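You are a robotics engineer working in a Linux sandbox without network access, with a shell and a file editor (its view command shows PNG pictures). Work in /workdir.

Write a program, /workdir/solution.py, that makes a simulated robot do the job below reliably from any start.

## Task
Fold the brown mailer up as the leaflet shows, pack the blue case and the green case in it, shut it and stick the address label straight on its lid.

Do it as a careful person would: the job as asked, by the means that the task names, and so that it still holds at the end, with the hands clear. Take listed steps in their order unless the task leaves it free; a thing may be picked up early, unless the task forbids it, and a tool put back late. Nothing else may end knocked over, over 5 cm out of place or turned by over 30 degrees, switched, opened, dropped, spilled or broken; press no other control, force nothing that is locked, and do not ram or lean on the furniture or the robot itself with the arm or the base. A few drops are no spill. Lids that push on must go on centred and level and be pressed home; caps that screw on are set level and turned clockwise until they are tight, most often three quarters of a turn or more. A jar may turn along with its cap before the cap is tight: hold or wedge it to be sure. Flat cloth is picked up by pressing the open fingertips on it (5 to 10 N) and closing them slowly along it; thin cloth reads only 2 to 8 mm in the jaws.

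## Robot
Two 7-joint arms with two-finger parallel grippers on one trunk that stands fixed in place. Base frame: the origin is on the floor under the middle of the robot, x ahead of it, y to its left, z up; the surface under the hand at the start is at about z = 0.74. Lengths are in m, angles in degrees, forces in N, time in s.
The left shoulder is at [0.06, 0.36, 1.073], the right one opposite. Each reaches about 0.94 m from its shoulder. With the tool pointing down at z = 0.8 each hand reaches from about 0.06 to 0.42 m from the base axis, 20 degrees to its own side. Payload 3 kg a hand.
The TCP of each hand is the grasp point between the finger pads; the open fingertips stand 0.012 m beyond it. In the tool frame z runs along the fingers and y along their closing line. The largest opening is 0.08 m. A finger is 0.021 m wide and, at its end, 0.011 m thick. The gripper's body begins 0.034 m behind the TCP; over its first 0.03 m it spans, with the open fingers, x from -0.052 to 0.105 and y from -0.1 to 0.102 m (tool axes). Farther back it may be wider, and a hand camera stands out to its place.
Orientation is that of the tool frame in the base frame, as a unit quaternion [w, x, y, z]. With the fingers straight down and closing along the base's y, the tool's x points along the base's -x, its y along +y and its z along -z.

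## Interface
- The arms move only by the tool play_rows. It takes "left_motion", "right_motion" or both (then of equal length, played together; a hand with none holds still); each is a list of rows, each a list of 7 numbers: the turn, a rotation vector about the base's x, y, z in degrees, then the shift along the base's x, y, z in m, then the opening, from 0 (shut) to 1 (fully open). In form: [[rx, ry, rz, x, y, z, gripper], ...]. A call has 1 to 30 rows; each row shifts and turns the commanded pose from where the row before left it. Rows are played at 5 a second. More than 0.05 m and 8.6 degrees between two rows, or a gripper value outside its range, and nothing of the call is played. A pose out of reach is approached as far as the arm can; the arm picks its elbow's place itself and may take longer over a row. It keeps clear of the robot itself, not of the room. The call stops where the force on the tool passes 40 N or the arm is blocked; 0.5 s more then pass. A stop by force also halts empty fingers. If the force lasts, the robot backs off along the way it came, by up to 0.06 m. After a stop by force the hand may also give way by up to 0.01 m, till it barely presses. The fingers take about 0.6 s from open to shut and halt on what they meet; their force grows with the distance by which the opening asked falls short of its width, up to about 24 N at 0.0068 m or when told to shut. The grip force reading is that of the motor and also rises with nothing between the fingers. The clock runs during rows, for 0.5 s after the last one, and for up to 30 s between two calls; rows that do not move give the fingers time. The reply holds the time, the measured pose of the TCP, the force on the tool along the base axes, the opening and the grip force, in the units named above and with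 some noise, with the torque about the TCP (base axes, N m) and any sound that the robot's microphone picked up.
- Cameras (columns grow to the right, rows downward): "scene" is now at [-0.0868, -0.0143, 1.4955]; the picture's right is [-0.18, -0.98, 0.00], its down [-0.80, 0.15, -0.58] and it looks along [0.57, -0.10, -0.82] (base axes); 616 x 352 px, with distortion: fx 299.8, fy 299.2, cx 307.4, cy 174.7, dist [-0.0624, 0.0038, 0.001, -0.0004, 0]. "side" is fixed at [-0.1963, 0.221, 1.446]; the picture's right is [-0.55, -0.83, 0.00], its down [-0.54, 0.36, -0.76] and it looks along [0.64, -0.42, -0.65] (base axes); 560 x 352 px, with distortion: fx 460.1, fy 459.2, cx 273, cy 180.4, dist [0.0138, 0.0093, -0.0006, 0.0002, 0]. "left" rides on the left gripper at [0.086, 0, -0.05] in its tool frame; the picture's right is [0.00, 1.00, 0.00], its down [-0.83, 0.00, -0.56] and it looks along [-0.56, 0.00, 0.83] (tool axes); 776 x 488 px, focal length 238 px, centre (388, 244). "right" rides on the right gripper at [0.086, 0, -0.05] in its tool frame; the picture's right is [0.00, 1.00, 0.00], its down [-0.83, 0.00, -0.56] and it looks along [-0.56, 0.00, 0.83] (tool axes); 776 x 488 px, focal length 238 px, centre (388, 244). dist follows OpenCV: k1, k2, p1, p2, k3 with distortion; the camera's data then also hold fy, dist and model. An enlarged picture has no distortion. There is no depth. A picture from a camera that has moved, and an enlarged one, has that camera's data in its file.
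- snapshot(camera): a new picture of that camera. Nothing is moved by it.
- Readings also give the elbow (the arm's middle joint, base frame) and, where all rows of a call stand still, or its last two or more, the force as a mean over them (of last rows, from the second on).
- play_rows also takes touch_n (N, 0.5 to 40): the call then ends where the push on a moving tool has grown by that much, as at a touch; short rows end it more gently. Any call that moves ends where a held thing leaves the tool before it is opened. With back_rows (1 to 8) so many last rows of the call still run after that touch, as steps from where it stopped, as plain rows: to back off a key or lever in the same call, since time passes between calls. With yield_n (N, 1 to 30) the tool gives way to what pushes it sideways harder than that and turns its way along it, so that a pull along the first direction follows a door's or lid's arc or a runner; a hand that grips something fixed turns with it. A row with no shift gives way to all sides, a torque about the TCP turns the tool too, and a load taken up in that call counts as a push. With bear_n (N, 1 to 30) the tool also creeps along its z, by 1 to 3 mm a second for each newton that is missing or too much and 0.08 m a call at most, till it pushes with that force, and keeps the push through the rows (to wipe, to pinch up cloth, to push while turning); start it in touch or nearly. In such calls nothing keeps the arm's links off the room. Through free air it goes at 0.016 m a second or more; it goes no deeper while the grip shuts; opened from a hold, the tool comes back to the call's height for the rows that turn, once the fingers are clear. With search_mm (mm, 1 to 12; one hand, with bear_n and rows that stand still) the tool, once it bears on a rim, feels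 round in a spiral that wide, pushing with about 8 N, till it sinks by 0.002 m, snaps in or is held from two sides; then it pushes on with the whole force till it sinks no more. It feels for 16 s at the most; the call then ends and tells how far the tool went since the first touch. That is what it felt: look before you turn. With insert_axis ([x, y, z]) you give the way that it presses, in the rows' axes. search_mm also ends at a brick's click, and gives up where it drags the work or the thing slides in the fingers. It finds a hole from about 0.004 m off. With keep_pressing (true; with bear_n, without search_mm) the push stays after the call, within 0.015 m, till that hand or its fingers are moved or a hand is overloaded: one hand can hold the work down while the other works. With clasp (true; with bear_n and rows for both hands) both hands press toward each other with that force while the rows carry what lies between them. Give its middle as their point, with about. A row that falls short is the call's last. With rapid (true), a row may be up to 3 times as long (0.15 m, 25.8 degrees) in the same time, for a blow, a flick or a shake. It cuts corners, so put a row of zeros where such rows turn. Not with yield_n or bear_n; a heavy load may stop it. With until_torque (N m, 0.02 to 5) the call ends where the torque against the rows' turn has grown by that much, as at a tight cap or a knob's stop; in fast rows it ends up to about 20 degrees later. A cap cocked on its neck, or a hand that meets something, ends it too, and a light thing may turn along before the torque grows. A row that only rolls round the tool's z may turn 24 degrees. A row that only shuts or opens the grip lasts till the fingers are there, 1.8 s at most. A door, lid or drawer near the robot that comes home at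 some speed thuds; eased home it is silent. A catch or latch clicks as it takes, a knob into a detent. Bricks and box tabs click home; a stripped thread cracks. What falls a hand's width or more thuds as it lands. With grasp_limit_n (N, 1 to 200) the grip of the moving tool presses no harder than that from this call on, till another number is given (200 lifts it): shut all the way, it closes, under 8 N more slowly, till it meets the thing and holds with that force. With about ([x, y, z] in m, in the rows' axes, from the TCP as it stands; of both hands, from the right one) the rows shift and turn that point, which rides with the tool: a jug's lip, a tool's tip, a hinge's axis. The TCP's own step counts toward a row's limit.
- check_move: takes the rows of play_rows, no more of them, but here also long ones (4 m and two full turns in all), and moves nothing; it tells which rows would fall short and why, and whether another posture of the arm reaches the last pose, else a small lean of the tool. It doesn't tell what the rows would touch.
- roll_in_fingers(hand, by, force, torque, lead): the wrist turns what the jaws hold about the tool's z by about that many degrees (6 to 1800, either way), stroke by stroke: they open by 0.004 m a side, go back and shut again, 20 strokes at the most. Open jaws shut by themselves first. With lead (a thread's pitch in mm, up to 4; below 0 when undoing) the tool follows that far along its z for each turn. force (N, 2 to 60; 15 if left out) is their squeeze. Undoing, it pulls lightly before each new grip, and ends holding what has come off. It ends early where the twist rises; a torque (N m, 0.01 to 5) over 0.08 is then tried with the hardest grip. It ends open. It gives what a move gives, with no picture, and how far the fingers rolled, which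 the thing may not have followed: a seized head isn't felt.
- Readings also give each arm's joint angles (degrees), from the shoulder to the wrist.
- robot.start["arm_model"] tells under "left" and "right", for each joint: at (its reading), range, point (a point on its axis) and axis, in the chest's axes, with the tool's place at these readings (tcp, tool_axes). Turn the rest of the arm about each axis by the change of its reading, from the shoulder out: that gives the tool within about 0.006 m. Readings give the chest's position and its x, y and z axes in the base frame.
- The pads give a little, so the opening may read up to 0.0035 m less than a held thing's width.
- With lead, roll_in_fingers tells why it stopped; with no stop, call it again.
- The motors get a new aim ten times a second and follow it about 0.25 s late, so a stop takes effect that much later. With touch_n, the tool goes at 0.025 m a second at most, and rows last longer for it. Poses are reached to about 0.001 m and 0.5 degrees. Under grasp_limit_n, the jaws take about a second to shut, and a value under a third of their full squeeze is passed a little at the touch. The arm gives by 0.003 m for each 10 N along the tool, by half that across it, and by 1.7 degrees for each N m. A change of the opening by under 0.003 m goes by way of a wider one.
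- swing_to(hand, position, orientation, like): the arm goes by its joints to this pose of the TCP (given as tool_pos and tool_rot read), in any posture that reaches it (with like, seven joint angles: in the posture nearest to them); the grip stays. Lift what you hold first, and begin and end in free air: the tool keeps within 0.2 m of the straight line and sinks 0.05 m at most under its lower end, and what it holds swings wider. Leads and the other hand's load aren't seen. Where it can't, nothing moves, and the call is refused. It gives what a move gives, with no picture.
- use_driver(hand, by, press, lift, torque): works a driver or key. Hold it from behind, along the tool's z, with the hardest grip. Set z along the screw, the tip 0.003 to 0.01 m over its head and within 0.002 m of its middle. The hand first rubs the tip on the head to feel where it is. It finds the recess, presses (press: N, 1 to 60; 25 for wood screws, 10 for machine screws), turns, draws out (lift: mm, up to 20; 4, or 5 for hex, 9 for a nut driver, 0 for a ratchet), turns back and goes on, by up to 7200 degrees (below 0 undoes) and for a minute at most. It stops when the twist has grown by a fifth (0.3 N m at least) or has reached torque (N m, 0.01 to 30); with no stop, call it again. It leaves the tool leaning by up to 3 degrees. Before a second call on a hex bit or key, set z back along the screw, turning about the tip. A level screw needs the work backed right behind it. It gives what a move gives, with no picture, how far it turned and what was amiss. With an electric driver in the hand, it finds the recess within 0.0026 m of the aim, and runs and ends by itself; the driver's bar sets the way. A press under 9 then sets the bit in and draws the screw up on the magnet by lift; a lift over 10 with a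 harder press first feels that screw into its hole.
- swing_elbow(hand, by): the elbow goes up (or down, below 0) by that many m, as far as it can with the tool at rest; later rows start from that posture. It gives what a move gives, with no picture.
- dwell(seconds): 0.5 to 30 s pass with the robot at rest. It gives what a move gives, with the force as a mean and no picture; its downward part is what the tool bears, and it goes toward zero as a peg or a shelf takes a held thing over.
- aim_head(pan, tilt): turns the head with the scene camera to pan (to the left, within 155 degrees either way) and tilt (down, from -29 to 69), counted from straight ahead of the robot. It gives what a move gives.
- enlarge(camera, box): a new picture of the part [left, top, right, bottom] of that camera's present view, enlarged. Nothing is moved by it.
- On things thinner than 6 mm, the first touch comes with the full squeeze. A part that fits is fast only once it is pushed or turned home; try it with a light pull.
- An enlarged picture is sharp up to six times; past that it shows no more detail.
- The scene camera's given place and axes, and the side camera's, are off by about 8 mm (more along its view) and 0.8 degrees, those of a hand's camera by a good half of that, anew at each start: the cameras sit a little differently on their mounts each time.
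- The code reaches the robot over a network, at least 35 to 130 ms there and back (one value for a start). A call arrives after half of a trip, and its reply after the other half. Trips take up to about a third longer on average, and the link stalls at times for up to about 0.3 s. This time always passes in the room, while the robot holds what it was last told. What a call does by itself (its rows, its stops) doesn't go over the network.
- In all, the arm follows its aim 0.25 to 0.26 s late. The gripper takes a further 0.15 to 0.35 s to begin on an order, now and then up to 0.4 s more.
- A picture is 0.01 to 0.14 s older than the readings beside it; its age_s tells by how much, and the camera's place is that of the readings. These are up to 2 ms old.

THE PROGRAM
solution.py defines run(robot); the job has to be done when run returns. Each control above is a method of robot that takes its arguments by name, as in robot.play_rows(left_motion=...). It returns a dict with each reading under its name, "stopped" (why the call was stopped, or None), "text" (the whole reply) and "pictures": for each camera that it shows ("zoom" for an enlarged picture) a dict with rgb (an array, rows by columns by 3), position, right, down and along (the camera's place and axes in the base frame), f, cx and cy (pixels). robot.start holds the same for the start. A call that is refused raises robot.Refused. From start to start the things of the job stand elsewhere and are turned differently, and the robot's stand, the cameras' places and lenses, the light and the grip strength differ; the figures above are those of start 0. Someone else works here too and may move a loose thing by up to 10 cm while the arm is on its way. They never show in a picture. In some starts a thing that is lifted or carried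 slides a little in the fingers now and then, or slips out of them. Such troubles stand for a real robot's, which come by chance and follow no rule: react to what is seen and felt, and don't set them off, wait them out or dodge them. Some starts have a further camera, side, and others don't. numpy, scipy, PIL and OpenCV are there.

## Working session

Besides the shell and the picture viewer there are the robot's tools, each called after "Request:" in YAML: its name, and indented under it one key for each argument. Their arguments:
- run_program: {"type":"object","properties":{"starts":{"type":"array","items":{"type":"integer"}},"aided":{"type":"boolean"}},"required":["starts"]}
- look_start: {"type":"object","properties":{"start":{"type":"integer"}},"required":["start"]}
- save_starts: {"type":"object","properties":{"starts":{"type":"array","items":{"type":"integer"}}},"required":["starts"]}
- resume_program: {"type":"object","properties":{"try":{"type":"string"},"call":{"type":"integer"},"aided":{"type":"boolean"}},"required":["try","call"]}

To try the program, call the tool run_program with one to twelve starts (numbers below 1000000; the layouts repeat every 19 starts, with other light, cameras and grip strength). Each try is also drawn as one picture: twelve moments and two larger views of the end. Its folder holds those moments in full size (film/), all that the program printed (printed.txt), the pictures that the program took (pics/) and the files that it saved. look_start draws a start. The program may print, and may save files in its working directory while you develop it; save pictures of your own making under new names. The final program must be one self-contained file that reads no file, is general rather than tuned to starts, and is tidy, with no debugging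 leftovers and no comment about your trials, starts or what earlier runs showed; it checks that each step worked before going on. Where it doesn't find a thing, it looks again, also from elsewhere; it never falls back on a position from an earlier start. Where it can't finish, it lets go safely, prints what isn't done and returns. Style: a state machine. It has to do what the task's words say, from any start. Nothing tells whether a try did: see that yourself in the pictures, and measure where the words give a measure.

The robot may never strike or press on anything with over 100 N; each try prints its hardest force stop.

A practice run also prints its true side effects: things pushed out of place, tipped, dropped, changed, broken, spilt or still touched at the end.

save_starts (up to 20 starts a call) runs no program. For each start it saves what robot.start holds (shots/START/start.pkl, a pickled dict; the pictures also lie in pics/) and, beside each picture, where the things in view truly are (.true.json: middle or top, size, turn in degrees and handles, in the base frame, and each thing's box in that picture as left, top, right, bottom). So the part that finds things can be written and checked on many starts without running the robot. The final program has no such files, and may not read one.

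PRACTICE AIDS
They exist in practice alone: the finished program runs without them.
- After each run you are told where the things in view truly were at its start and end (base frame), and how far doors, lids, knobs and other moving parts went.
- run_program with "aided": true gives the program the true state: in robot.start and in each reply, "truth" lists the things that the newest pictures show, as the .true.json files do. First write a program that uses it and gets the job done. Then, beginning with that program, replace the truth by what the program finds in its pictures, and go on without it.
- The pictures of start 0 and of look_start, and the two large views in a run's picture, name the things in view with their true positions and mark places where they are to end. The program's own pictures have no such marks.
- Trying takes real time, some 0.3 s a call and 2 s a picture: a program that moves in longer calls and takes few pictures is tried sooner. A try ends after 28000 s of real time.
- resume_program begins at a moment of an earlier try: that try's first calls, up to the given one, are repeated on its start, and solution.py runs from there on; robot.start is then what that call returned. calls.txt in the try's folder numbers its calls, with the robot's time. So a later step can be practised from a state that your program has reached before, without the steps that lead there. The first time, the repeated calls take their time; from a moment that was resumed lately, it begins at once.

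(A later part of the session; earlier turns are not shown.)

```bash
cd /workdir/dev; cat core.py kin.py shape.py
```

```text
import re
from contextlib import suppress
from dataclasses import dataclass
from enum import Enum
from functools import partial
from itertools import cycle, product

import cv2
import numpy as np
from scipy.linalg import block_diag
from scipy.optimize import least_squares
from scipy.spatial.transform import Rotation

MM = 1e-3
UP = np.array([0.0, 0.0, 1.0])
HANDS = ("left", "right")
TABLE = 0.74
FULL_OPENING = 80.0
TIP = 12.0      # mm from the TCP to the fingertips
GIVE = 0.3      # mm by which the arm gives for each newton along the tool
FINGER = 11.0   # mm, thickness of a fingertip


class Trouble(Exception):
    """A step did not go as it should."""


class Lost(Trouble):
    """A thing is not seen."""


# ---------------------------------------------------------------- geometry

def vec(*values):
    return np.array(values, float)


def unit(v):
    return np.asarray(v, float) / np.linalg.norm(v)


def cos(degrees):
    return np.cos(np.radians(degrees))


def sin(degrees):
    return np.sin(np.radians(degrees))


def wrap(degrees, period=360):
    return (degrees + period / 2) % period - period / 2


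def turn(axis, degrees):
    return Rotation.from_rotvec(unit(axis) * degrees, degrees=True).as_matrix()


def turn_between(start, end):
    return Rotation.from_matrix(end @ start.T).as_rotvec(degrees=True)


@dataclass
class Pose:
    """A hand: its TCP (m), its axes and its opening (mm)."""
    p: np.ndarray
    R: np.ndarray
    width: float

    def shifted(self, by):
        return Pose(self.p + by, self.R, self.width)

    def raised(self, mm):
        return self.shifted(UP * mm * MM)

    def backed(self, mm):
        return self.shifted(-self.R[:, 2] * mm * MM)

    def opened(self, width):
        return Pose(self.p, self.R, width)

    def turned(self, axis, degrees, about):
        R = turn(axis, degrees)
        return Pose(about + R @ (self.p - about), R @ self.R, self.width)


@dataclass
class Site:
    """Axes on the table, in mm. With side = -1, x is mirrored, so one path serves both ends of the mailer."""
    origin: np.ndarray
    yaw: float
    side: int = 1

    def facing(self, side):
        return Site(self.origin, self.yaw, side)

    def vector(self, v):
        return turn(UP, self.yaw) @ (np.asarray(v, float) * [self.side, 1, 1])

    def point(self, at):
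        return self.origin + self.vector(at) * MM

    def components(self, v):
        return (turn(UP, self.yaw).T @ v) * [self.side, 1, 1]

    def local(self, p):
        return self.components(p - self.origin) / MM

    def grip(self, at, along, camera, width, toward=None, by=0.0):
        """The pose with the fingers along `along` and the fingertips' middle at `at`.

        With `toward`, it is the point `by` mm to that side on the closing line that lies at `at`.
        """
        z = unit(self.vector(along))
        y = unit(np.cross(z, self.vector(camera)))
        p = self.point(at) - z * TIP * MM
        if toward is not None:
            p = p - y * np.sign(y @ self.vector(toward)) * by * MM
        return Pose(p, np.column_stack([np.cross(y, z), y, z]), width)


DOWN, FRONT, BACK, INWARD, OUTWARD = vec(0, 0, -1), vec(0, -1, 0), vec(0, 1, 0), vec(-1, 0, 0), vec(1, 0, 0)


def leaning(toward, degrees):
    """The fingers' direction for a hand that leans over to that side."""
    return DOWN * cos(degrees) - unit(toward) * sin(degrees)


# ---------------------------------------------------------------- motion

class Hands:
    """Plays paths of poses and keeps track of what each hand was last told."""

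    def __init__(self, robot):
        self.robot = robot
        self.reply = robot.start if "left_tool_pos" in robot.start else robot.dwell(seconds=0.5)
        self.aim = {hand: self.measured(hand) for hand in HANDS}
        self.arms = {hand: Arm(hand, robot.start["arm_model"][hand], self.reply) for hand in HANDS}
        self.heard = ""

    def measured(self, hand):
        w, x, y, z = self.reply[hand + "_tool_rot"]
        return Pose(np.array(self.reply[hand + "_tool_pos"]), Rotation.from_quat([x, y, z, w]).as_matrix(),
                    self.width(hand))

    def width(self, hand):
        return float(np.clip(self.reply[hand + "_gripper_width"] / MM, 0, FULL_OPENING))

    def force(self, hand):
        return np.array(self.reply[hand + "_force"])

    def torque(self, hand):
        return np.array(self.reply[hand + "_ft_torque"])

    def joints(self, hand):
        return np.radians(self.reply[hand + "_joint angles"])

    def take_over(self, hand):
        self.aim[hand] = self.measured(hand).opened(self.aim[hand].width)

    def steps(self, paths, step, swing):
        """Cuts the hands' paths into equally many steps of at most `step` mm and `swing` degrees."""
        poses = {hand: [self.aim[hand]] for hand in paths}
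        for goals in zip(*paths.values()):
            legs = [(done, done[-1], goal, turn_between(done[-1].R, goal.R)) for done, goal in zip(poses.values(), goals)]
            size = max(max(np.linalg.norm(goal.p - last.p) / MM / step, np.linalg.norm(spin) / swing) for _, last, goal, spin in legs)
            count = max(1, int(np.ceil(size - 1e-6)))
            for done, last, goal, spin in legs:
                done += [Pose(last.p + (goal.p - last.p) * part, Rotation.from_rotvec(spin * part, degrees=True).as_matrix() @ last.R, goal.width)
                         for part in np.arange(1, count + 1) / count]
        return poses

    def play(self, paths, step=45, swing=8, rest=0, patience=4, **options):
        """Plays the hands' paths together. Returns why they were stopped, or None.

        Card that shifts in the fingers stops a call as if it had been dropped; `patience` is how often to go on then.
        """
        poses = {hand: path + path[-1:] * rest for hand, path in self.steps(paths, step, swing).items()}
        for first in range(0, len(next(iter(poses.values()))) - 1, 30):
            parts = {hand: path[first:first + 31] for hand, path in poses.items()}
            rows = {hand + "_motion": [np.r_[turn_between(a.R, b.R), b.p - a.p, np.clip(b.width / FULL_OPENING, 0, 1)].tolist()
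                                       for a, b in zip(part, part[1:])] for hand, part in parts.items()}
            self.reply = self.robot.play_rows(**rows, **options)
            self.heard += self.reply["text"]
            for hand, part in parts.items():
                self.aim[hand] = part[-1].shifted(self.aim[hand].p - part[0].p)
            stopped = self.reply["stopped"]
            if stopped or "out of reach" in self.reply["text"]:
                for hand in HANDS:
                    self.take_over(hand)
                row = re.search(r"in row (\d+)", stopped or "")
                if row and "left the tool" in stopped and patience:
                    return self.play({hand: path[first + int(row[1]):] for hand, path in poses.items()}, patience=patience - 1, **options)
                return stopped or "out of reach"
            for hand in paths if "bear_n" in options else ():
                aim = self.aim[hand]
                axis = vec(*options.get("insert_axis", aim.R[:, 2]))
                crept = (self.measured(hand).p - aim.p - GIVE * MM * self.force(hand)) @ axis
                self.aim[hand] = aim.shifted(axis * crept)
        return None

    def move_both(self, paths, **options):
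        """Plays paths that have to run to their end."""
        stopped = self.play(paths, **options)
        if stopped:
            raise Trouble(f"the {' and '.join(paths)} hand was stopped: {stopped}")

    def move(self, hand, *path, **options):
        self.move_both({hand: path}, **options)

    def swing(self, hand, pose, *later):
        """Goes to a pose by the joints, into a posture from which the hand can go straight on through the later poses."""
        arm, other = self.arms[hand], HANDS[hand == "left"]
        outward, now = vec(0, 1 if hand == "left" else -1, 0), self.joints(hand)
        room = min(-3, arm.wall_gap(now) - 5), min(35, arm.gap(now, self.arms[other], self.joints(other)) - 5)

        def clear(way, gap=room[1]):
            return way is not None and all(arm.wall_gap(q) > room[0] and arm.gap(q, self.arms[other], self.joints(other)) > gap for q in way)

        for _, posture in arm.postures([pose, *later]):
            for aside in (0, 0.07, -0.07, 0.14, -0.14, 0.21):
                goal = pose.shifted(outward * aside)
                level = Pose(goal.p, self.aim[hand].R, self.aim[hand].width)
                last_leg = arm.follow(posture, [goal])
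                if not clear(last_leg, 0):
                    continue
                if not clear(np.linspace(now, last_leg[-1], 12)):
                    first_leg = arm.follow(now, [level])
                    if not clear(first_leg, 0) or not clear(np.linspace(first_leg[-1], last_leg[-1], 12)):
                        continue
                    self.move(hand, level)
                    now = self.joints(hand)
                if self.swing_to(hand, goal, last_leg[-1]):
                    return self.move(hand, pose) if aside else None
        raise Trouble(f"the {hand} hand finds no way to its place")

    def swing_to(self, hand, pose, angles):
        x, y, z, w = Rotation.from_matrix(pose.R).as_quat()
        try:
            self.reply = self.robot.swing_to(hand=hand, position=pose.p.tolist(), orientation=[w, x, y, z], like=np.degrees(angles).tolist())
        except self.robot.Refused:
            return False
        self.aim[hand] = pose.opened(self.aim[hand].width)
        if self.reply["stopped"]:
            self.take_over(hand)
            raise Trouble(f"the {hand} hand was stopped: {self.reply['stopped']}")
        return True


class Arm:
    """Kinematics of one arm, used to choose postures with the elbow up, off the joints' limits and off the wall."""

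    EASY = np.radians([0, 0, 15, 110, 0, 70, -45])
    WEIGHTS = vec(0.15, 0.1, 0.3, 0, 0.2, 0.1, 0.1)
    MARGINS = np.radians([25, 25, 25, 15, 25, 25, 25])
    WALL_MARGIN = 0.06

    def __init__(self, hand, model, reply):
        self.wall = -np.inf
        chest, axes = np.array(reply["chest position"]), np.array(reply["chest axes"]).T
        self.at = np.radians(model["at"])
        self.low, self.high = np.radians(model["range"]).T
        self.points = chest + np.array(model["point"]) @ axes.T
        self.axes = np.array([unit(axes @ axis) for axis in model["axis"]])
        self.tcp = chest + axes @ model["tcp"]
        self.tool = Rotation.from_matrix(axes @ np.array(model["tool_axes"]).T).as_matrix()
        self.cover(1 if hand == "right" else -1)

    def cover(self, side):
        """Covers the arm with balls; each is moved by the joints before its link."""
        points, axes = self.points, self.axes
        wrist = points[5] - axes[5] * ((points[5] - points[4]) @ axes[5])
        forearm = axes[4] * np.sign(axes[4] @ (wrist - points[3]))
        bulge = axes[5] * side

        def tool(*at):
            return self.tcp + self.tool @ at

        rods = [(2, points[1], points[2], 0.06), (3, points[3] - 0.06 * axes[3], points[3] + 0.06 * axes[3], 0.06),
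                (4, wrist - 0.33 * forearm, wrist - 0.2 * forearm, 0.06), (5, wrist - 0.2 * forearm + 0.07 * bulge, wrist + 0.085 * bulge, 0.045),
                (5, wrist + 0.06 * bulge, wrist, 0.052), (6, wrist, tool(0, 0, -0.21), 0.052), (7, tool(0, 0, -0.25), tool(0, 0, -0.13), 0.045),
                (7, tool(0, -0.078, -0.07), tool(0, 0.078, -0.07), 0.035), (7, tool(-0.038, 0, -0.065), tool(0.095, 0, -0.067), 0.02)]
        self.links = np.repeat([link for link, *_ in rods], 7)
        self.centres = np.vstack([np.linspace(a, b, 7) for _, a, b, _ in rods])
        self.radii = np.repeat([radius for *_, radius in rods], 7)

    def chain(self, q):
        """The tool's pose, the balls' centres, and the joints' points and axes at these angles."""
        turns, shifts = [np.eye(3)], [np.zeros(3)]
        for point, step in zip(self.points, Rotation.from_rotvec(self.axes * (q - self.at)[:, None]).as_matrix()):
            shifts.append(shifts[-1] + turns[-1] @ (point - step @ point))
            turns.append(turns[-1] @ step)
        turns, shifts = np.array(turns), np.array(shifts)
        return (Pose(turns[7] @ self.tcp + shifts[7], turns[7] @ self.tool, 0),
                np.einsum("nij,nj->ni", turns[self.links], self.centres) + shifts[self.links],
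                np.einsum("nij,nj->ni", turns[:7], self.points) + shifts[:7], np.einsum("nij,nj->ni", turns[:7], self.axes))

    def balls(self, q):
        return self.chain(q)[1]

    def discomfort(self, q, balls):
        """How far a posture is from the easy one, and how near to the joints' limits and to the wall."""
        return (self.WEIGHTS * (q - self.EASY), 3 * np.maximum(0, self.MARGINS - np.minimum(q - self.low, self.high - q)),
                15 * np.maximum(0, self.wall + self.WALL_MARGIN + self.radii - balls[:, 1]) * (self.links < 7))

    def strain(self, q):
        return np.sum(np.concatenate(self.discomfort(q, self.balls(q))) ** 2)

    def solve(self, pose, seed):
        """A comfortable posture near `seed` that reaches the pose, or None."""
        moved = np.arange(7) < self.links[:, None]

        def residuals(q):
            tool, balls, _, _ = self.chain(q)
            return np.concatenate([(tool.p - pose.p) * 300, np.radians(turn_between(pose.R, tool.R)) * 60, [q[2] - seed[2]], *self.discomfort(q, balls)])

        def slopes(q):
            tool, balls, points, axes = self.chain(q)
            _, crowded, walled = self.discomfort(q, balls)
            sideways = np.cross(axes, balls[:, None] - points)[..., 1] * moved * (walled > 0)[:, None]
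            return np.vstack([np.cross(axes, tool.p - points).T * 300, axes.T * 60, np.eye(7)[2], np.diag(self.WEIGHTS),
                              3 * np.diag((crowded > 0) * np.sign(2 * q - self.low - self.high)), -15 * sideways])

        fit = least_squares(residuals, np.clip(seed, self.low + 0.07, self.high - 0.07), slopes,
                            bounds=(self.low + 0.06, self.high - 0.06), max_nfev=40, ftol=1e-3)
        return fit.x if np.linalg.norm(fit.fun[:6]) < 0.5 else None

    def follow(self, q, path):
        """The postures on the way from pose to pose with the least motion, or None if the arm can't follow."""
        way = [q]
        for pose in path:
            for _ in range(60):
                tool, _, points, axes = self.chain(way[-1])
                error = np.r_[pose.p - tool.p, np.radians(turn_between(tool.R, pose.R)) / 4]
                size = np.linalg.norm(error)
                if size < 2 * MM:
                    break
                slopes = np.vstack([np.cross(axes, tool.p - points).T, axes.T / 4])
                way.append(np.clip(way[-1] + np.linalg.pinv(slopes) @ error * min(1, 0.025 / size), self.low + 0.05, self.high - 0.05))
            else:
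                return None
        return way

    def postures(self, path):
        """The postures in which to begin a path, each after the worst strain on the way, the best first."""
        found = []
        for key in {1, len(path) // 2, len(path) - 1} if len(path) > 1 else {0}:
            for elbow, twist, roll in ((0, 0, -140), (-10, 0, -45), (30, 0, -45), (0, 0, 60), (10, 110, -45), (10, -70, -140)):
                q = self.solve(path[key], np.radians([20, 20, elbow, 110, twist, 55, roll]))
                before = q is not None and self.follow(q, path[:key][::-1])
                after = before and self.follow(q, path[key + 1:])
                if after:
                    found.append((max(self.strain(passed) for passed in before + after), before[-1]))
        return sorted(found, key=lambda posture: posture[0])

    def effort(self, path):
        return min((strain for strain, _ in self.postures(path)), default=np.inf)

    def wall_gap(self, q):
        return ((self.balls(q)[:, 1] - self.radii).min() - self.wall) / MM

    def gap(self, q, other, other_q):
        """The least distance to the other arm, in mm."""
        return (np.linalg.norm(self.balls(q)[:, None] - other.balls(other_q), axis=2) - self.radii[:, None] - other.radii).min() / MM


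# ---------------------------------------------------------------- the mailer (mm; x along the base, y toward the lid)

CARD = 3.0
HINGE_Z = CARD / 2
WALL_Y = 45.6        # front and back creases
WALL = 58.0          # height of the walls
RIM_Z = WALL + CARD
EAR_X = 80.0
SIDE_X = 83.2        # creases of the outer side walls
FLAP_X = 204.5       # ends of the side flaps
LID = 87.6
WING_X = 72.0
TUCK_Y = WALL_Y + WALL + LID
TUCK = 50.8
MIDDLE = (0, 30, 0)  # the flat blank needs least room when it turns about this point

LABEL_X = 19.0       # the label's place on the lid
LABEL_THIRD = 22.0   # the label bends at its thirds
FEEDER_Z = 75.0


@dataclass
class Flap:
    """A flap of the flat blank: a point of its crease, where it points, its length, and the angles that raising it leaves."""
    crease: np.ndarray
    outward: np.ndarray
    length: float
    raised: dict

    def at(self, out, up):
        return self.crease + self.outward * out + UP * up


FRONT_WALL = Flap(vec(60, -WALL_Y, 0), FRONT, WALL, {"front wall": 35})
TUCK_FLAP = Flap(vec(32, TUCK_Y, 0), BACK, TUCK, {"tuck flap": 38, "lid": 0, "back wall": 0})
SIDE_FLAP = Flap(vec(FLAP_X - 60, 0, 0), OUTWARD, 63, {"outer wall": 0, "wall top": 15, "inner wall": 20})
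SIDE_PARTS = tuple(SIDE_FLAP.raised)
CASES = ("blue", "green")
CASE_SIZE = (98.0, 52.0, 16.0)
```

```bash
cd /workdir/dev; cat eyes.py; cat dbg.py; cat sum.sh sec.sh
```

```text
CHAINS = [("front wall",), ("back wall", "lid", "tuck flap")] + [
    tuple(f"{hand} {part}" for part in parts) for hand in HANDS
    for parts in (("front ear",), ("back ear",), ("outer wall", "wall top", "inner wall"), ("lid wing",))]


def around(value, reach, step):
    return value + np.arange(-reach, reach + step / 2, step)


def site_of(state):
    return Site(vec(*state[:2] * MM, TABLE), wrap(state[2]))


class Eyes:
    """Finds the things in the pictures and keeps track of the mailer's place and folds."""

    MAT = vec(408, 800)
    MAILER = mailer_model()
    CASE = slab(*CASE_SIZE[:2], 0, CASE_SIZE[2])
    FED_LABEL, STUCK_LABEL = (slab(50, 3 * LABEL_THIRD, z, z) for z in (FEEDER_Z, RIM_Z))

    def __init__(self, robot, hands):
        self.robot, self.hands = robot, hands
        self.cameras = Cameras()
        self.scene = None
        self.balance = {camera: np.ones(3, np.float32) for camera in Cameras.NAMES}
        self.mat = self.site = self.label = None
        self.cases = {}
        self.angles = dict.fromkeys(self.MAILER.names[1:], 0.0)
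        self.bent = set()
        self.ranges = {}

    # ---- pictures

    def picture(self, camera, about, radius):
        """A hand camera's picture, or the scene camera's enlarged about a point."""
        if camera != "scene" or about is None:
            return self.robot.snapshot(camera=camera)["pictures"][camera]
        inward = self.scene.inward(about)
        half = self.scene.size / self.scene.size[0] * self.scene.f * radius / inward[2]
        middle = np.clip(self.scene.pixels(inward), 20, self.scene.size - 20)
        box = np.r_[np.maximum(middle - half, 0), np.minimum(middle + half, self.scene.size)]
        return self.robot.enlarge(camera="scene", box=box.astype(int).tolist())["pictures"]["zoom"]

    def views(self, cameras, about=None, radius=320):
        views = [View(camera, self.picture(camera, about, radius), self.cameras.errors[self.cameras.columns(camera)], robot_solids(self.hands, camera))
                 for camera in cameras]
        for view in views:
            view.rgb *= self.balance[view.camera]
        return views

    def turn_head(self, left, down):
        """Turns the head by that much from where it looked at the start."""
        pan, tilt = self.robot.start["head pan, tilt"]
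        self.robot.aim_head(pan=pan + left, tilt=min(68, tilt + down))
        self.scene, = self.views(["scene"])

    @staticmethod
    def look_for(views, colour):
        for view in views:
            red, green, blue = cv2.split(view.rgb + 4)
            if colour == "brown":
                view.look_for(red - 1.43 * blue, 0.09 * blue + 2)
                continue
            shade = np.minimum(blue - 1.5 * red, 3 * (blue - green)) if colour == "blue" else np.minimum(green - 1.57 * red, 3 * (green - blue))
            outlines, _ = cv2.findContours((shade > 0).astype(np.uint8), cv2.RETR_EXTERNAL, cv2.CHAIN_APPROX_SIMPLE)
            printed = cv2.erode(cv2.drawContours(np.zeros(shade.shape, np.uint8), outlines, -1, 1, cv2.FILLED), None) > 0
            view.look_for(np.where(printed, np.maximum(shade, 8), shade), 0.09 * red + 2)

    # ---- the work place

    def find_mat(self, view):
        """The grey mat's front right corner, by the step to the bench's warmer colour."""
        xs, ys = np.arange(80, 1100, 4.0), np.arange(-750, 520, 4.0)
        table = block(xs, ys, [0]).reshape(len(xs), len(ys), 3)
        rgb = cv2.GaussianBlur(view.at(view.rgb, table), (0, 0), 0.6) + 4
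        warmth = np.log(rgb[..., 0] / rgb[..., 2])
        deep, long = (self.MAT / 4).astype(int)
        rows, columns, step = len(xs) - deep, len(ys) - long, np.float32([[1, 0, 0, 0, -1]])
        front, back, right, left = (cv2.boxFilter(np.exp(-((cv2.filter2D(warmth, -1, kernel) - 0.17) / 0.1) ** 2), -1, size, anchor=(0, 0))
                                    for kernel, size in ((step.T, (long, 1)), (-step.T, (long, 1)), (step, (1, deep)), (-step, (1, deep))))
        score = front[:rows, :columns] + back[deep:, :columns] + right[:rows, :columns] + left[:rows, long:]
        if score.max() < 1:
            raise Lost("the mat is not in sight")
        row, column = np.unravel_index(score.argmax(), score.shape)
        self.mat = vec(xs[row], ys[column])

    def over_mat(self, step, margin):
        return [np.arange(start + margin, start + size - margin, step) for start, size in zip(self.mat, self.MAT)]

    def take_balance(self, views):
        """Scales each camera's colours so that the mat is grey."""
        mat = block(*self.over_mat(10, 20), [0])
        for view in views:
            rgb = view.at(view.rgb, mat)[view.at(view.robot_depth, mat) > 9e3] + 1
            if len(rgb) < 100:
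                raise Lost(f"the {view.camera} camera does not see the mat")
            ratios = rgb[:, 1:2] / rgb
            warmth = np.log(ratios[:, 2] / ratios[:, 0])
            gains = np.median(ratios[warmth < np.percentile(warmth, 25) + 0.1], axis=0)
            view.rgb *= gains
            self.balance[view.camera] *= gains

    def survey(self):
        """Finds the mat, the flat blank, the cases and the label."""
        views = self.views(Cameras.NAMES)
        self.scene = views[-1]
        self.find_mat(self.scene)
        self.take_balance(views)
        self.look_for(views, "brown")
        self.site = site_of(search(views, *self.over_mat(16, 30), np.arange(0, 360, 8), self.MAILER.faces[:, 1:], self.MAILER.surround)[0])
        self.fit_mailer(views)
        self.find_mat(self.scene)
        for colour in CASES:
            self.fit_case(views, colour, self.over_mat(10, -100))
        self.fit_fed_label(views)

    # ---- the mailer

    def state(self, site, angles):
        return vec(*site.origin[:2] / MM, site.yaw, *angles.values())

    def foresee(self, goals, mishaps=()):
        """Tells to which angles creases are being bent, and where a mishap may leave them. Until `settle`, each look weighs all between."""
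        for name, angle in [*goals.items(), *dict(mishaps).items()]:
            passed = (*self.ranges.get(name, ()), self.angles[name], angle)
            self.ranges[name] = min(passed), max(passed)
            self.bent.add(name)
        self.angles.update(goals)

    def foresee_move(self, about, shift, by):
        """Tells that the mailer was turned about that point and shifted."""
        origin = about + shift + turn(UP, by) @ (self.site.origin - about)
        self.site = Site(vec(*origin[:2], TABLE), wrap(self.site.yaw + by))

    def settle(self):
        self.ranges = {}

    def likeliest_folds(self, views, site):
        """Tries the foreseen creases at all angles on their way, those of the same flap together."""
        def candidates(name):
            low, high = self.ranges[name]
            return [self.angles[name], *(angle for angle in np.linspace(low, high, 1 + int(np.ceil((high - low) / 15))) if abs(angle - self.angles[name]) > 7)]

        def support(trial):
            solids = self.MAILER.solids(self.state(site, {**angles, **trial}))
            changes = [abs(angle - self.angles[name]) for name, angle in trial.items()]
            return sum(view.support(solids) for view in views) - 2 * sum(changes) - 120 * any(changes)

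        angles = dict(self.angles)
        for chain in CHAINS:
            names = [name for name in chain if name in self.ranges]
            if names:
                angles.update(max((dict(zip(names, choice)) for choice in product(*map(candidates, names))), key=support))
        return angles

    def fit_from(self, views, site):
        spread = vec(20, 20, 8, *[8 if name in self.ranges else 3 if name in self.bent else 0.4 for name in self.angles])
        for _ in range(3):
            state = self.state(site, self.likeliest_folds(views, site))
            fit = self.cameras.fit(views, self.MAILER, state, spread)
            site = site_of(fit.state)
            if not self.ranges or abs(fit.state - state)[:3].max() < 1.5:
                break
        return fit

    def fit_mailer(self, views):
        """Follows the mailer from where it was last; if that doesn't fit the pictures, seeks it farther off."""
        fit = self.fit_from(views, self.site)
        if fit.matched < 0.7:
            x, y, yaw = self.state(self.site, {})
            surface = self.MAILER.surface(self.state(site_of(np.zeros(3)), self.angles))
            place, _ = search(views, around(x, 140, 10), around(y, 140, 10), around(yaw, 84, 6), surface)
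            fit = max(fit, self.fit_from(views, site_of(place)), key=lambda fit: fit.matched)
        if fit.matched < 0.45:
            raise Lost("the mailer is not seen as it should be")
        if fit.matched > 0.88:
            self.cameras.learn(fit)
            self.cameras.correct(views)
        self.site = site_of(fit.state)
        self.angles = {name: angle if name in self.bent else 0.0 for name, angle in zip(self.angles, fit.state[3:])}

    def check_mailer(self):
        views = self.views(Cameras.NAMES, on_table(self.site.point((0, 30, 50))))
        self.look_for(views, "brown")
        self.fit_mailer(views)
        return views

    def recover_mailer(self):
        """Looks for the mailer; if it isn't seen as expected, tries other angles for all creases that were ever bent."""
        try:
            self.check_mailer()
        except Lost:
            for change in (-45, 30):
                self.foresee({}, {name: self.angles[name] + change for name in self.bent})
            self.check_mailer()

    def slopes(self):
        return self.angles["back wall"], self.angles["back wall"] + self.angles["lid"]

    # ---- cases and label

    def fit_case(self, views, colour, region):
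        self.look_for(views, colour)
        place, score = search(views, *region, np.arange(0, 180, 15), self.CASE.faces[::2, 1:], 1.15 * self.CASE.surround - UP * 10)
        fit = self.cameras.fit(views, self.CASE, place, vec(20, 20, 15), (16, 10, 6, 4, 3))
        if score * len(views) < 1 or fit.matched < 0.3:
            raise Lost(f"the {colour} case is not in sight")
        self.cases[colour] = site_of(fit.state)

    def find_case(self, colour):
        """Seeks a case near where it was last, then all over the mat."""
        last = on_table(self.cases[colour].origin)
        try:
            self.fit_case(self.views(("left", "scene"), last), colour, [around(value, 120, 10) for value in last[:2]])
        except Lost:
            self.fit_case(self.views(Cameras.NAMES), colour, self.over_mat(10, -100))
        return self.cases[colour]

    def share_in_box(self, colour):
        """How much of a case's top shows that colour inside the box, in the camera that sees most of it."""
        views = self.check_mailer()
        self.look_for(views, colour)
        x, y, yaw = self.state(self.site, {})
        top = self.CASE.faces[:, 1:] * 0.85 + UP * (CARD + 2.4)
        return max(search([view], around(x, 16, 4), around(y, 16, 4), [yaw], top + UP * below)[1] for view in views for below in (0, CASE_SIZE[2]))

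    def fit_label(self, views, model, xs, ys, yaws, around_it):
        """Finds the label as a patch that is brighter than the points around it, then its rim by a level just under its own brightness."""
        papers = []
        for view in views:
            line = 3 * view.f / np.linalg.norm(view.position - vec(xs.mean(), ys.mean(), FEEDER_Z))
            papers.append(cv2.morphologyEx(view.rgb[..., 2] + 4, cv2.MORPH_CLOSE, np.ones([2 * int(line) + 1] * 2)))
            view.evidence = np.where(view.robot_depth < 1e4, 0, np.log(papers[-1] / np.median(papers[-1])))
        place, _ = search(views, xs, ys, yaws, model.faces[:, 1:], around_it)
        for view, paper in zip(views, papers):
            level = np.percentile(view.at(paper, model.surface(place), 255), 70)
            view.look_for(paper - 0.86 * level, 0.05 * level)
        fit = self.cameras.fit(views, model, place, vec(12, 12, 10), (10, 7, 5, 3, 3))
        if fit.matched < 0.3:
            raise Lost("the label is not in sight")
        return site_of(fit.state)

    def fit_fed_label(self, views):
        feeder = np.vstack([block((-40, -20, 0, 20, 40), (50, 65, 80), [FEEDER_Z]), self.FED_LABEL.surround])
        self.label = self.fit_label(views, self.FED_LABEL, self.over_mat(6, -60)[0], self.mat[1] + np.arange(0, 330, 6), np.arange(-160, -15, 10), feeder)

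    def find_label(self):
        self.fit_fed_label(self.views(("right", "scene"), on_table(self.label.point((0, 0, FEEDER_Z))), 200))
        return self.label

    def label_place(self):
        return Site(self.site.point((LABEL_X, WALL * cos(self.angles["back wall"]), 0)), self.site.yaw)

    def find_stuck_label(self):
        views = self.check_mailer()
        x, y, yaw = self.state(self.label_place(), {})
        return self.fit_label(views, self.STUCK_LABEL, around(x, 24, 3), around(y, 40, 4), around(yaw, 20, 5), block((-36, 36), (-25, 0, 25), [RIM_Z]))


import sys,pickle,builtins,copy,time,traceback
np.set_printoptions(precision=1,suppress=True,linewidth=220)
class D: log=None; state=''; looks=[]; n=0; pics=[]; told={}; T=[]; PEEK={}; E=None
def log(*a):
    D.log=D.log or open('log.txt','w'); builtins.print(*a,file=D.log,flush=True)
def print(*a):
    log('PRINT',*a)
    if not str(a[0]).startswith('Trouble'): builtins.print(str(a[0])[:60])
def short(n): return {'lid':'lid','tuck flap':'tuck'}.get(n,''.join(w[0] for w in n.split()))
def angs(A): return ' '.join('%s=%.0f'%(short(k),v) for k,v in A.items() if abs(v)>2)
def parts(T): return {t['name'][13:]:t for t in T if t['name'].startswith('brown mailer')}
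class Spy:
    def __init__(s,r): s.r=r; s.start=r.start; s.Refused=r.Refused; s.last=r.start
    def __getattr__(s,n):
        def f(**k):
            D.n+=1; fr=sys._getframe(1); names=[]
            while fr and fr.f_code.co_name!='run':
                if fr.f_code.co_name not in('move','move_both','play','swing_to','<lambda>','<listcomp>'): names.append('%s:%d'%(fr.f_code.co_name,fr.f_lineno))
                fr=fr.f_back
            try: r=getattr(s.r,n)(**k)
            except s.r.Refused as e: log(D.n,n,names[:2],'REFUSED',str(e)[:300]); raise
            if n in('snapshot','enlarge'): D.pics.append((D.n,next(iter(r['pictures'])))); D.T=D.T+(r.get('truth') or []); return r
            s.last=r; S=getattr(D.E,'site',None) or Site(vec(0,0,.74),0); t='%d t%.0f %s'%(D.n,r['clock'],'<'.join(names[:2]))
            for h in HANDS:
                if h+'_motion' in k or k.get('hand')==h or r['stopped']:
                    t+=' %s p%s F%s w%.1f'%(h[0].upper(),S.local(np.array(r[h+'_tool_pos'])).round().astype(int),S.components(np.array(r[h+'_force'])).round().astype(int),r[h+'_gripper_width']*1000)
                    if n=='swing_to' or r['stopped'] or r[h+'_joint angles'][3]>163: t+=' q%s'%np.round(r[h+'_joint angles']).astype(int)
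            extra=[l[:260] for l in r['text'].split('\n') if l and not l.startswith(('clock','left_','right_','chest','head','truth'))]
            extra=[l for l in extra if r['stopped'] or any(w in l for w in('heard','reach','short','meet','itself'))]
            log(t,*extra)
            who=names[0].split(':')[0] if names else ''
            if who in D.PEEK and 'truth' in s.start and n=='play_rows':
                D.n+=1; N=parts(s.r.snapshot(camera='left' if 'left_motion' in k else 'right').get('truth') or [])
                log('  PEEK #%d'%D.n,' '.join('%s=%s'%(short(k),N[k]['now']) for k in N if short(k) in D.PEEK[who].split()))
            return r
        return f
def watch(name):
    f=getattr(Eyes,name)
    def g(s,*a):
        top=not getattr(D,'inside',0); D.inside=getattr(D,'inside',0)+1; out=None; t0=time.process_time(); by=sys._getframe(1).f_code.co_name; by=sys._getframe(2).f_code.co_name if by in('look','find','in_box') else by
        if top: D.pics=[]; D.T=[]; D.fits=[]; before=pickle.loads(pickle.dumps(dict(site=s.site and (s.site.origin,s.site.yaw),angles=s.angles,ranges=s.ranges,bent=s.bent,errors=s.cameras.errors,cov=s.cameras.covariance,balance=s.balance,mat=s.mat,cases={k:(v.origin,v.yaw) for k,v in s.cases.items()},label=s.label and (s.label.origin,s.label.yaw))))
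        try: out=f(s,*a); return out
        except Trouble as e: out='LOST'; raise
        finally:
            D.inside-=1
            if top:
                D.looks.append(dict(kind=name,args=a,state=D.state,by=by,n=D.n,pics=D.pics,truth=D.T,before=before,reply={k:v for k,v in s.hands.reply.items() if k not in('pictures','truth','text')}))
                t='   %s %d #%d m%s cpu%.1f'%({'check_mailer':'look'}.get(name,name),len(D.looks)-1,D.n,'/'.join('%.2f'%m for m in D.fits[-3:]),time.process_time()-t0)
                if isinstance(out,str): t+=' LOST'
                N=parts(D.T); D.err=''
                if s.site and name not in('find_case','find_label'):
                    t+=' @%.0f %.0f %.1f %s'%(*s.site.origin[:2]*1000,s.site.yaw,angs(s.angles))
                    if '' in N: e=np.r_[-s.site.local(vec(*N['']['centre']))[:2],wrap(s.site.yaw-N['']['yaw'])]; D.err+=' e%s'%e if abs(e).max()>1.6 else ''; D.err+=' tilt%d'%N['']['tilt'] if N['']['tilt']>1 else ''
                    D.err+=''.join(' %s:%s'%(short(k),v['now']) for k,v in N.items() if 'now' in v and abs(v['now']-s.angles[k])>5)
                    if D.err: t+=' TRUE'+D.err
                if isinstance(out,Site):
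                    c=[x for x in D.T if x['name']==('case' if name=='find_case' else 'address label')]; t+=' %s %s %.1f'%(a[:1],out.origin[:2]*1000,out.yaw)
                    if c: c=min(c,key=lambda x:np.linalg.norm(x['centre'][:2]-out.origin[:2])); t+=' err %s %.1f z%.0f tilt%s'%(out.origin[:2]*1000-vec(*c['centre'][:2])*1000,wrap(out.yaw-c['yaw'],180),c['centre'][2]*1000-740,c['tilt'])
                    if name=='find_stuck_label': print('label on lid %s %.1f'%(s.site.local(out.origin)[:2],wrap(out.yaw-s.site.yaw,180)))
                if name=='share_in_box' and not isinstance(out,str): t+=' %s %.2f %s'%(a[0],out,{(*s.site.local(vec(*x['centre'])).round().astype(int).tolist(),round(wrap(x['yaw']-s.site.yaw,180)),x['tilt']) for x in D.T if x['name']=='case'})
                if name=='survey': t+=' mat %s'%s.mat
                log(t)
    setattr(Eyes,name,g)
for _n in('survey','check_mailer','find_case','find_label','find_stuck_label','share_in_box'): watch(_n)
_fit=Cameras.fit
def fit(*a,**k): r=_fit(*a,**k); D.fits.append(r.matched); return r
Cameras.fit=fit
def run(robot):
    if 'arm_model' not in robot.start: robot.start['arm_model']=MODEL
    job=Job(Spy(robot)); D.E=job.eyes; D.model=robot.start['arm_model']
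    def told(state,f):
        def g():
            D.state=state.name; log('=====',state.name,'call',D.n); D.err=''
            try: return f()
            finally:
                A=job.eyes.angles; S=job.eyes.site; new={k:v for k,v in A.items() if abs(v-D.told.get(k,0))>4}; D.told.update(new)
                log('PRINT %s t%.0f #%d'%(state.name,job.hands.reply['clock'],D.n),'@%.0f %.0f %.0f'%(*S.origin[:2]*1000,S.yaw) if S else '',' '.join('%s=%.0f'%(short(k),v) for k,v in new.items()),'TRUE'+D.err if D.err else '')
                pickle.dump(dict(looks=D.looks,model=D.model),open('looks.pkl','wb'))
        return g
    job.steps={k:told(k,f) for k,f in job.steps.items()}
    first=tweak(job)
    try:
        if first is not False: job.run(*[first] if first else [])
    except Exception: log('PRINT CRASH',traceback.format_exc()); raise
def tweak(job): pass
#!/bin/bash
r=$1; shift; for k in "$@"; do echo "== $k"; grep -E "PRINT|PEEK|walls" /workdir/runs/${r}_start$k/log.txt | grep -v -E "^PRINT (SURVEY|Not done|CLEAR)" | sed 's/^PRINT //; s/; the commanded pose.*//; s/(the readings are from after the stop)//; s/^Trouble [^:]*:/  !/; s/hand was stopped: stopped in//; s/the force on the tool passed its limit at//' | cut -c1-${W:-150}; done
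#!/bin/bash
# sec.sh run start STATE nth : one section of a log
awk -v s="===== $3 " -v n="${4:-1}" 'index($0,"=====")==1{on=0; if(index($0,s)==1){c++; if(c==n||n==0) on=1}} on' /workdir/runs/$1_start$2/log.txt | grep -v -E "STALE|^PRINT [A-Z_]+ t" | sed 's/<[a-z_]*:[0-9]*//; s/ stale:.*//; s/; the commanded pose.*//; s/(the readings are from after the stop)//' | cut -c1-${5:-200}
```

```bash
cd /workdir/dev; cat sight.py
```

```text
# ---------------------------------------------------------------- seeing (mm; heights from the table)

def on_table(p):
    return (np.asarray(p) - UP * TABLE) / MM


def oblong(left, right, front, back):
    return [(left, front), (right, front), (right, back), (left, back)]


def block(xs, ys, zs):
    return np.array(list(product(xs, ys, zs)), float)


class Model:
    """Convex panels joined by creases. Its state is x, y, yaw and the angle of each crease.

    A panel is given by its name, its parent's name, the way that it points, its crease's distance that way and its outline.
    """

    def __init__(self, panels, low, high, spacing):
        self.names = [name for name, *_ in panels]
        self.parents = [self.names.index(parent or name) for name, parent, *_ in panels]
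        self.axes = np.array([np.cross(outward, UP) if parent else UP for _, parent, outward, *_ in panels])
        self.pivots = np.array([outward * distance + UP * HINGE_Z for _, _, outward, distance, _ in panels])
        self.carried = np.eye(len(panels), dtype=bool)
        for panel, parent in enumerate(self.parents):
            self.carried[panel] |= self.carried[parent]
        self.corners = [np.array([(x, y, z) for z in (low, high) for x, y in outline]) for *_, outline in panels]
        edges = []
        for panel, corners in enumerate(self.corners):
            for face in np.split(corners, 2):
                for a, b in zip(face, np.roll(face, 1, axis=0)):
                    count = int(np.ceil(np.linalg.norm(b - a) / 5))
                    edges += [(panel, *a + (b - a) * (step + 0.5) / count, *unit(b - a)) for step in range(count)]
        self.edges = np.array(edges)
        grid = block(np.arange(-15, 16) * spacing, np.arange(-15, 17) * spacing, [high])
        within = np.array([[cv2.pointPolygonTest(np.float32(outline), at[:2], True) for *_, outline in panels] for at in grid])
        depth = within.max(1) / spacing
        self.faces, self.surround = np.column_stack([within.argmax(1), grid])[depth > 0.1], grid[(depth < -0.6) & (depth > -1.6)]

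    def frames(self, state):
        turns, shifts = [], []
        for parent, pivot, step in zip(self.parents, self.pivots, Rotation.from_rotvec(self.axes * state[2:, None], degrees=True).as_matrix()):
            R, t = (turns[parent], shifts[parent]) if turns else (np.eye(3), vec(*state[:2], 0))
            turns.append(R @ step)
            shifts.append(t + R @ (pivot - step @ pivot))
        return np.array(turns), np.array(shifts)

    def solids(self, state):
        return [corners @ R.T + t for corners, R, t in zip(self.corners, *self.frames(state))]

    def surface(self, state):
        turns, shifts = self.frames(state)
        panel = self.faces[:, 0].astype(int)
        return np.einsum("nij,nj->ni", turns[panel], self.faces[:, 1:]) + shifts[panel]

    def outline(self, state):
        """Points on the panels' edges, the edges' directions, and how the points move with the state."""
        turns, shifts = self.frames(state)
        panel = self.edges[:, 0].astype(int)
        points = np.einsum("nij,nj->ni", turns[panel], self.edges[:, 1:4]) + shifts[panel]
        levers = points[:, None] - (np.einsum("nij,nj->ni", turns, self.pivots) + shifts)
        swings = np.radians(np.cross(np.einsum("nij,nj->ni", turns, self.axes), levers)) * self.carried[panel, :, None]
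        return (points, np.einsum("nij,nj->ni", turns[panel], self.edges[:, 4:]),
                np.concatenate([np.broadcast_to(np.eye(3)[:2], (len(points), 2, 3)), swings], axis=1))


def mailer_model():
    corner = [(47.5 + 20 * cos(a), TUCK_Y + TUCK - 20 + 20 * sin(a)) for a in (0, 30, 60, 90)]
    panels = [("base", None, BACK, 0, oblong(-SIDE_X, SIDE_X, -WALL_Y, WALL_Y)),
              ("front wall", "base", FRONT, WALL_Y, oblong(-EAR_X, EAR_X, -WALL_Y - WALL, -WALL_Y)),
              ("back wall", "base", BACK, WALL_Y, oblong(-EAR_X, EAR_X, WALL_Y, WALL_Y + WALL)),
              ("lid", "back wall", BACK, WALL_Y + WALL, oblong(-WING_X, WING_X, WALL_Y + WALL, TUCK_Y)),
              ("tuck flap", "lid", BACK, TUCK_Y, [(-67.5, TUCK_Y), (67.5, TUCK_Y)] + corner + [(-x, y) for x, y in corner[::-1]])]
    ear = [(EAR_X, 49), (121, 49), (121, 86), (97, 101.5), (EAR_X, 101.5)]
    for hand, side in zip(HANDS, (-1, 1)):
        for name, parent, outline in (("front ear", "front wall", [(x, -y) for x, y in ear]), ("back ear", "back wall", ear),
                                      ("outer wall", "base", oblong(SIDE_X, 141.3, -46.5, 46.5)),
                                      ("wall top", f"{hand} outer wall", oblong(141.3, 148, -42.5, 42.5)),
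                                      ("inner wall", f"{hand} wall top", [(148, -42.3), (FLAP_X, -39.5), (FLAP_X, 39.5), (148, 42.3)]),
                                      ("lid wing", "lid", [(WING_X, 106), (88, 111), (103, 121), (114, 132), (121, 143), (121, 167), (WING_X, 184)])):
            panels.append((f"{hand} {name}", parent, OUTWARD * side, outline[0][0], [(x * side, y) for x, y in outline]))
    return Model(panels, 0, CARD, 22)


def slab(length, width, low, high):
    return Model([("slab", None, BACK, 0, oblong(-length / 2, length / 2, -width / 2, width / 2))], low, high, width / 7)


def robot_solids(hands, camera):
    """Convex solids that cover both arms with some room to spare, but for the camera itself."""
    ball = block(*[(-1, 0, 1)] * 3)
    ball = np.array([1.08 * unit(way) for way in ball if way.any()])
    solids = []
    for hand, arm in hands.arms.items():
        pose, half = hands.measured(hand), hands.width(hand) / 2
        parts = [block((-24, 24), (-106, 106), (-33, -112)), block((-55, 0), (-45, 45), (-44, -86))]
        if hand != camera:
            parts += [block((0, 92), (-14, 14), (-72, -112)), block((76, 116), (-22, 22), (-48, -90))]
        for side in (-1, 1):
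            tip, knee, root = (block((-13, 13), side * (half + vec(*ys)), [z]) for ys, z in (((-3, 15), 15), ((-3, 17), -6), ((-3, 30), -23)))
            parts += [np.vstack([tip, knee]), np.vstack([knee, root, root - UP * 14])]
        solids += [on_table(pose.p) + part @ pose.R.T for part in parts]
        centres = on_table(arm.balls(hands.joints(hand))).reshape(-1, 7, 3)
        solids += [np.vstack([rod[0] + ball * (radius + 10), rod[-1] + ball * (radius + 10)]) for rod, radius in zip(centres[:-2], arm.radii[::7] / MM)][:None if hand != camera else -2]
    return solids


class View:
    """One picture. `shade` is above zero where it shows the colour that is looked for, and `evidence` tells how surely."""

    NEAR = 4.0

    def __init__(self, camera, picture, error, robot):
        self.camera, self.picture = camera, picture
        self.rgb = cv2.GaussianBlur(picture["rgb"].astype(np.float32), (0, 0), 0.8)
        self.f, self.centre = picture["f"], vec(picture["cx"], picture["cy"]) - 0.5
        if "dist" in picture:
            self.rgb = cv2.undistort(self.rgb, np.array([[self.f, 0, self.centre[0]], [0, self.f, self.centre[1]], UP]), vec(*picture["dist"]))
        self.size = np.array(self.rgb.shape[1::-1])
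        self.correct(error)
        self.robot_depth = np.full(self.size[::-1], 1e4, np.float32)
        depths = [max(self.NEAR, self.inward(solid)[:, 2].min()) for solid in robot]
        for index in np.argsort(depths)[::-1]:
            self.fill(self.robot_depth, robot[index], depths[index])
        self.shade = self.evidence = None

    def correct(self, error):
        """`error` is the camera's shift (mm) and turn (degrees) on its mount, in its own axes."""
        given = np.array([self.picture[axis] for axis in ("right", "down", "along")]).T
        self.position = on_table(self.picture["position"]) + given @ error[:3]
        self.axes = given @ Rotation.from_rotvec(error[3:], degrees=True).as_matrix()

    def inward(self, points):
        return (points - self.position) @ self.axes

    def pixels(self, inward):
        depth = inward[..., 2:]
        return np.where(depth > self.NEAR / 2, inward[..., :2] * self.f / np.maximum(depth, 1) + self.centre, -1e4)

    @staticmethod
    def read(image, pixels, outside=0.0):
        flat = np.clip(pixels, -3e4, 3e4).astype(np.float32).reshape(-1, pixels.shape[-2], 2)
        return cv2.remap(image, flat, None, cv2.INTER_LINEAR, borderValue=outside).reshape(pixels.shape[:-1] + image.shape[2:])

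    def at(self, image, points, outside=0.0):
        return self.read(image, self.pixels(self.inward(points)), outside)

    def fill(self, image, solid, value):
        inward = self.inward(solid)
        ahead = inward[:, 2] > self.NEAR
        if not ahead.any():
            return
        if not ahead.all():
            a, b = inward[ahead, None], inward[~ahead]
            inward = np.vstack([a[:, 0], (a + (b - a) * (a[..., 2:] - self.NEAR) / (a - b)[..., 2:]).reshape(-1, 3)])
        pixels = inward[:, :2] * self.f / inward[:, 2:] + self.centre
        if (pixels.max(0) > 0).all() and (pixels.min(0) < self.size).all():
            cv2.fillConvexPoly(image, cv2.convexHull((pixels * 8).astype(np.int32)), float(value), shift=3)

    def silhouette(self, solids):
        mask = np.zeros(self.size[::-1], np.uint8)
        for solid in solids:
            self.fill(mask, solid, 1)
        return mask

    def look_for(self, shade, scale):
        """What the robot may hide is no evidence against a thing."""
        self.shade = shade
        evidence = np.tanh(shade / scale)
        self.evidence = np.where(self.robot_depth < 1e4, np.maximum(evidence, 0), evidence)

    def support(self, solids):
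        """By how many pixels the picture speaks for these solids."""
        mask = self.silhouette(solids)
        return cv2.mean(self.evidence, mask)[0] * cv2.countNonZero(mask)

    def misses(self, solids, points, directions, reach):
        """Seeks the thing's rim in the picture, within `reach` mm of each point on the solids' silhouette.

        Returns the points in sight, their way to the rim in mm (NaN without one), its uncertainty, and its direction in the camera's axes.
        """
        inward = self.inward(points)
        pixels, rays = self.pixels(inward), inward / np.maximum(inward[:, 2:], 1)
        ways = np.cross(rays, directions @ self.axes)
        lengths = np.linalg.norm(ways[:, :2], axis=1)
        normals = ways[:, :2] / (lengths[:, None] + 1e-9)
        mask = self.silhouette(solids).astype(np.float32)
        before, behind = (self.read(mask, pixels + normals * side, 0.5) for side in (1.6, -1.6))
        chosen = np.flatnonzero((abs(before - behind) > 0.8) & (lengths > 0.2) & (inward[:, 2] > 20))
        if not chosen.size:
            return chosen, vec(), vec(), np.zeros((0, 3))
        sign = np.sign(behind - before)[chosen, None]
        normals, ways, depth = normals[chosen] * sign, ways[chosen] * sign, inward[chosen, 2]
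        pixel = depth / self.f * lengths[chosen] / np.linalg.norm(ways, axis=1)
        parts = np.linspace(-1, 1, 41)
        span = np.maximum(reach / pixel, 3)[:, None, None]
        line = pixels[chosen, None] + normals[:, None] * span * parts[:, None]
        step = normals[:, None] * np.maximum(span / 20, 1.3)
        crossing = (self.read(self.evidence, line - 1.5 * step) > 0.15) & (self.read(self.evidence, line + 1.5 * step) < 0.01)
        contrast = (self.read(self.shade, line - step) - self.read(self.shade, line + step)) * crossing * np.exp(-parts ** 2)
        best = np.arange(len(chosen)), contrast.argmax(1)
        rim = (line + 1.5 * step)[best]
        found = (contrast[best] > 0) & (self.read(self.shade, rim) < 0)
        free = self.read(self.robot_depth, np.where(found[:, None], rim, pixels[chosen])) > depth + 5
        misses = np.where(found, parts[best[1]] * span.ravel() * pixel, np.nan)
        return chosen[free], misses[free], np.hypot(0.7, 0.7 * pixel[free]), (ways / np.linalg.norm(ways, axis=1)[:, None])[free]


@dataclass
class Fit:
    state: np.ndarray
    errors: np.ndarray      # of the cameras
    covariance: np.ndarray  # of the state and the errors
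    matched: float          # the share of the rim in sight that is where the state puts it


class Cameras:
    """Fits models to pictures, and learns from the fits how each camera sits on its mount."""

    NAMES = ("left", "right", "scene")
    SPREAD = vec(*[4, 4, 9, 0.35, 0.35, 0.35] * 2, 7, 7, 20, 0.7, 0.7, 0.7)
    SHARE = 0.08  # neighbouring points of a rim are not independent

    def __init__(self):
        self.errors, self.covariance = np.zeros(18), np.diag(self.SPREAD ** 2)

    def columns(self, camera):
        return 6 * self.NAMES.index(camera) + np.arange(6)

    def fit(self, views, model, state, spread, reaches=(24, 16, 12, 8, 5, 3.5, 3)):
        """Refines a state, which is expected to be right within `spread`."""
        size = len(state)
        prior = guess = np.r_[state, self.errors]
        known = block_diag(np.diag(1 / spread ** 2), np.linalg.inv(self.covariance))
        for reach in reaches:
            solids, (points, directions, motion) = model.solids(guess[:size]), model.outline(guess[:size])
            rows = []
            for view in views:
                columns = size + self.columns(view.camera)
                view.correct(guess[columns])
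                found, misses, noise, ways = view.misses(solids, points, directions, reach)
                slopes = np.zeros((len(found), len(guess)))
                slopes[:, :size] = np.einsum("nki,ni->nk", motion[found], ways @ view.axes.T)
                slopes[:, columns] = -np.hstack([ways, np.radians(np.cross(view.inward(points[found]), ways))])
                rows.append((slopes, misses, noise))
            slopes, misses, noise = map(np.concatenate, zip(*rows))
            matched = np.sum(abs(misses) < 1 + 1.5 * noise) / (len(misses) + 10)
            slopes, misses, noise = (values[np.isfinite(misses)] for values in (slopes, misses, noise))
            step = np.zeros(len(guess))
            for width in (reach / 2, reach / 4, reach / 6):
                weights = self.SHARE / (noise ** 2 + (reach / 8) ** 2) / (1 + (misses - slopes @ step) ** 2 / (width ** 2 + noise ** 2))
                information = known + slopes.T * weights @ slopes
                step = np.linalg.solve(information, slopes.T @ (weights * misses) + known @ (prior - guess))
            guess = guess + step
        self.correct(views)
        return Fit(guess[:size], guess[size:], np.linalg.inv(information), matched)

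    def correct(self, views):
        for view in views:
            view.correct(self.errors[self.columns(view.camera)])

    def learn(self, fit):
        self.errors, self.covariance = fit.errors, fit.covariance[-18:, -18:] + np.diag((self.SPREAD / 60) ** 2)


def search(views, xs, ys, yaws, inside, outside=None):
    """The x, y and yaw at which the points `inside` best show the colour looked for and the points `outside` don't, and how well."""
    places = block(xs, ys, [0]).astype(np.float32)[:, None]

    def score(points, yaw):
        turned = (points @ turn(UP, yaw).T).astype(np.float32)
        return sum(view.at(view.evidence, places + turned).mean(1) for view in views) / len(views)

    scores = np.array([score(inside, yaw) - (0 if outside is None else score(outside, yaw)) for yaw in yaws])
    yaw, place = np.unravel_index(scores.argmax(), scores.shape)
    return vec(*places[place, 0, :2], yaws[yaw]), scores.max()
```

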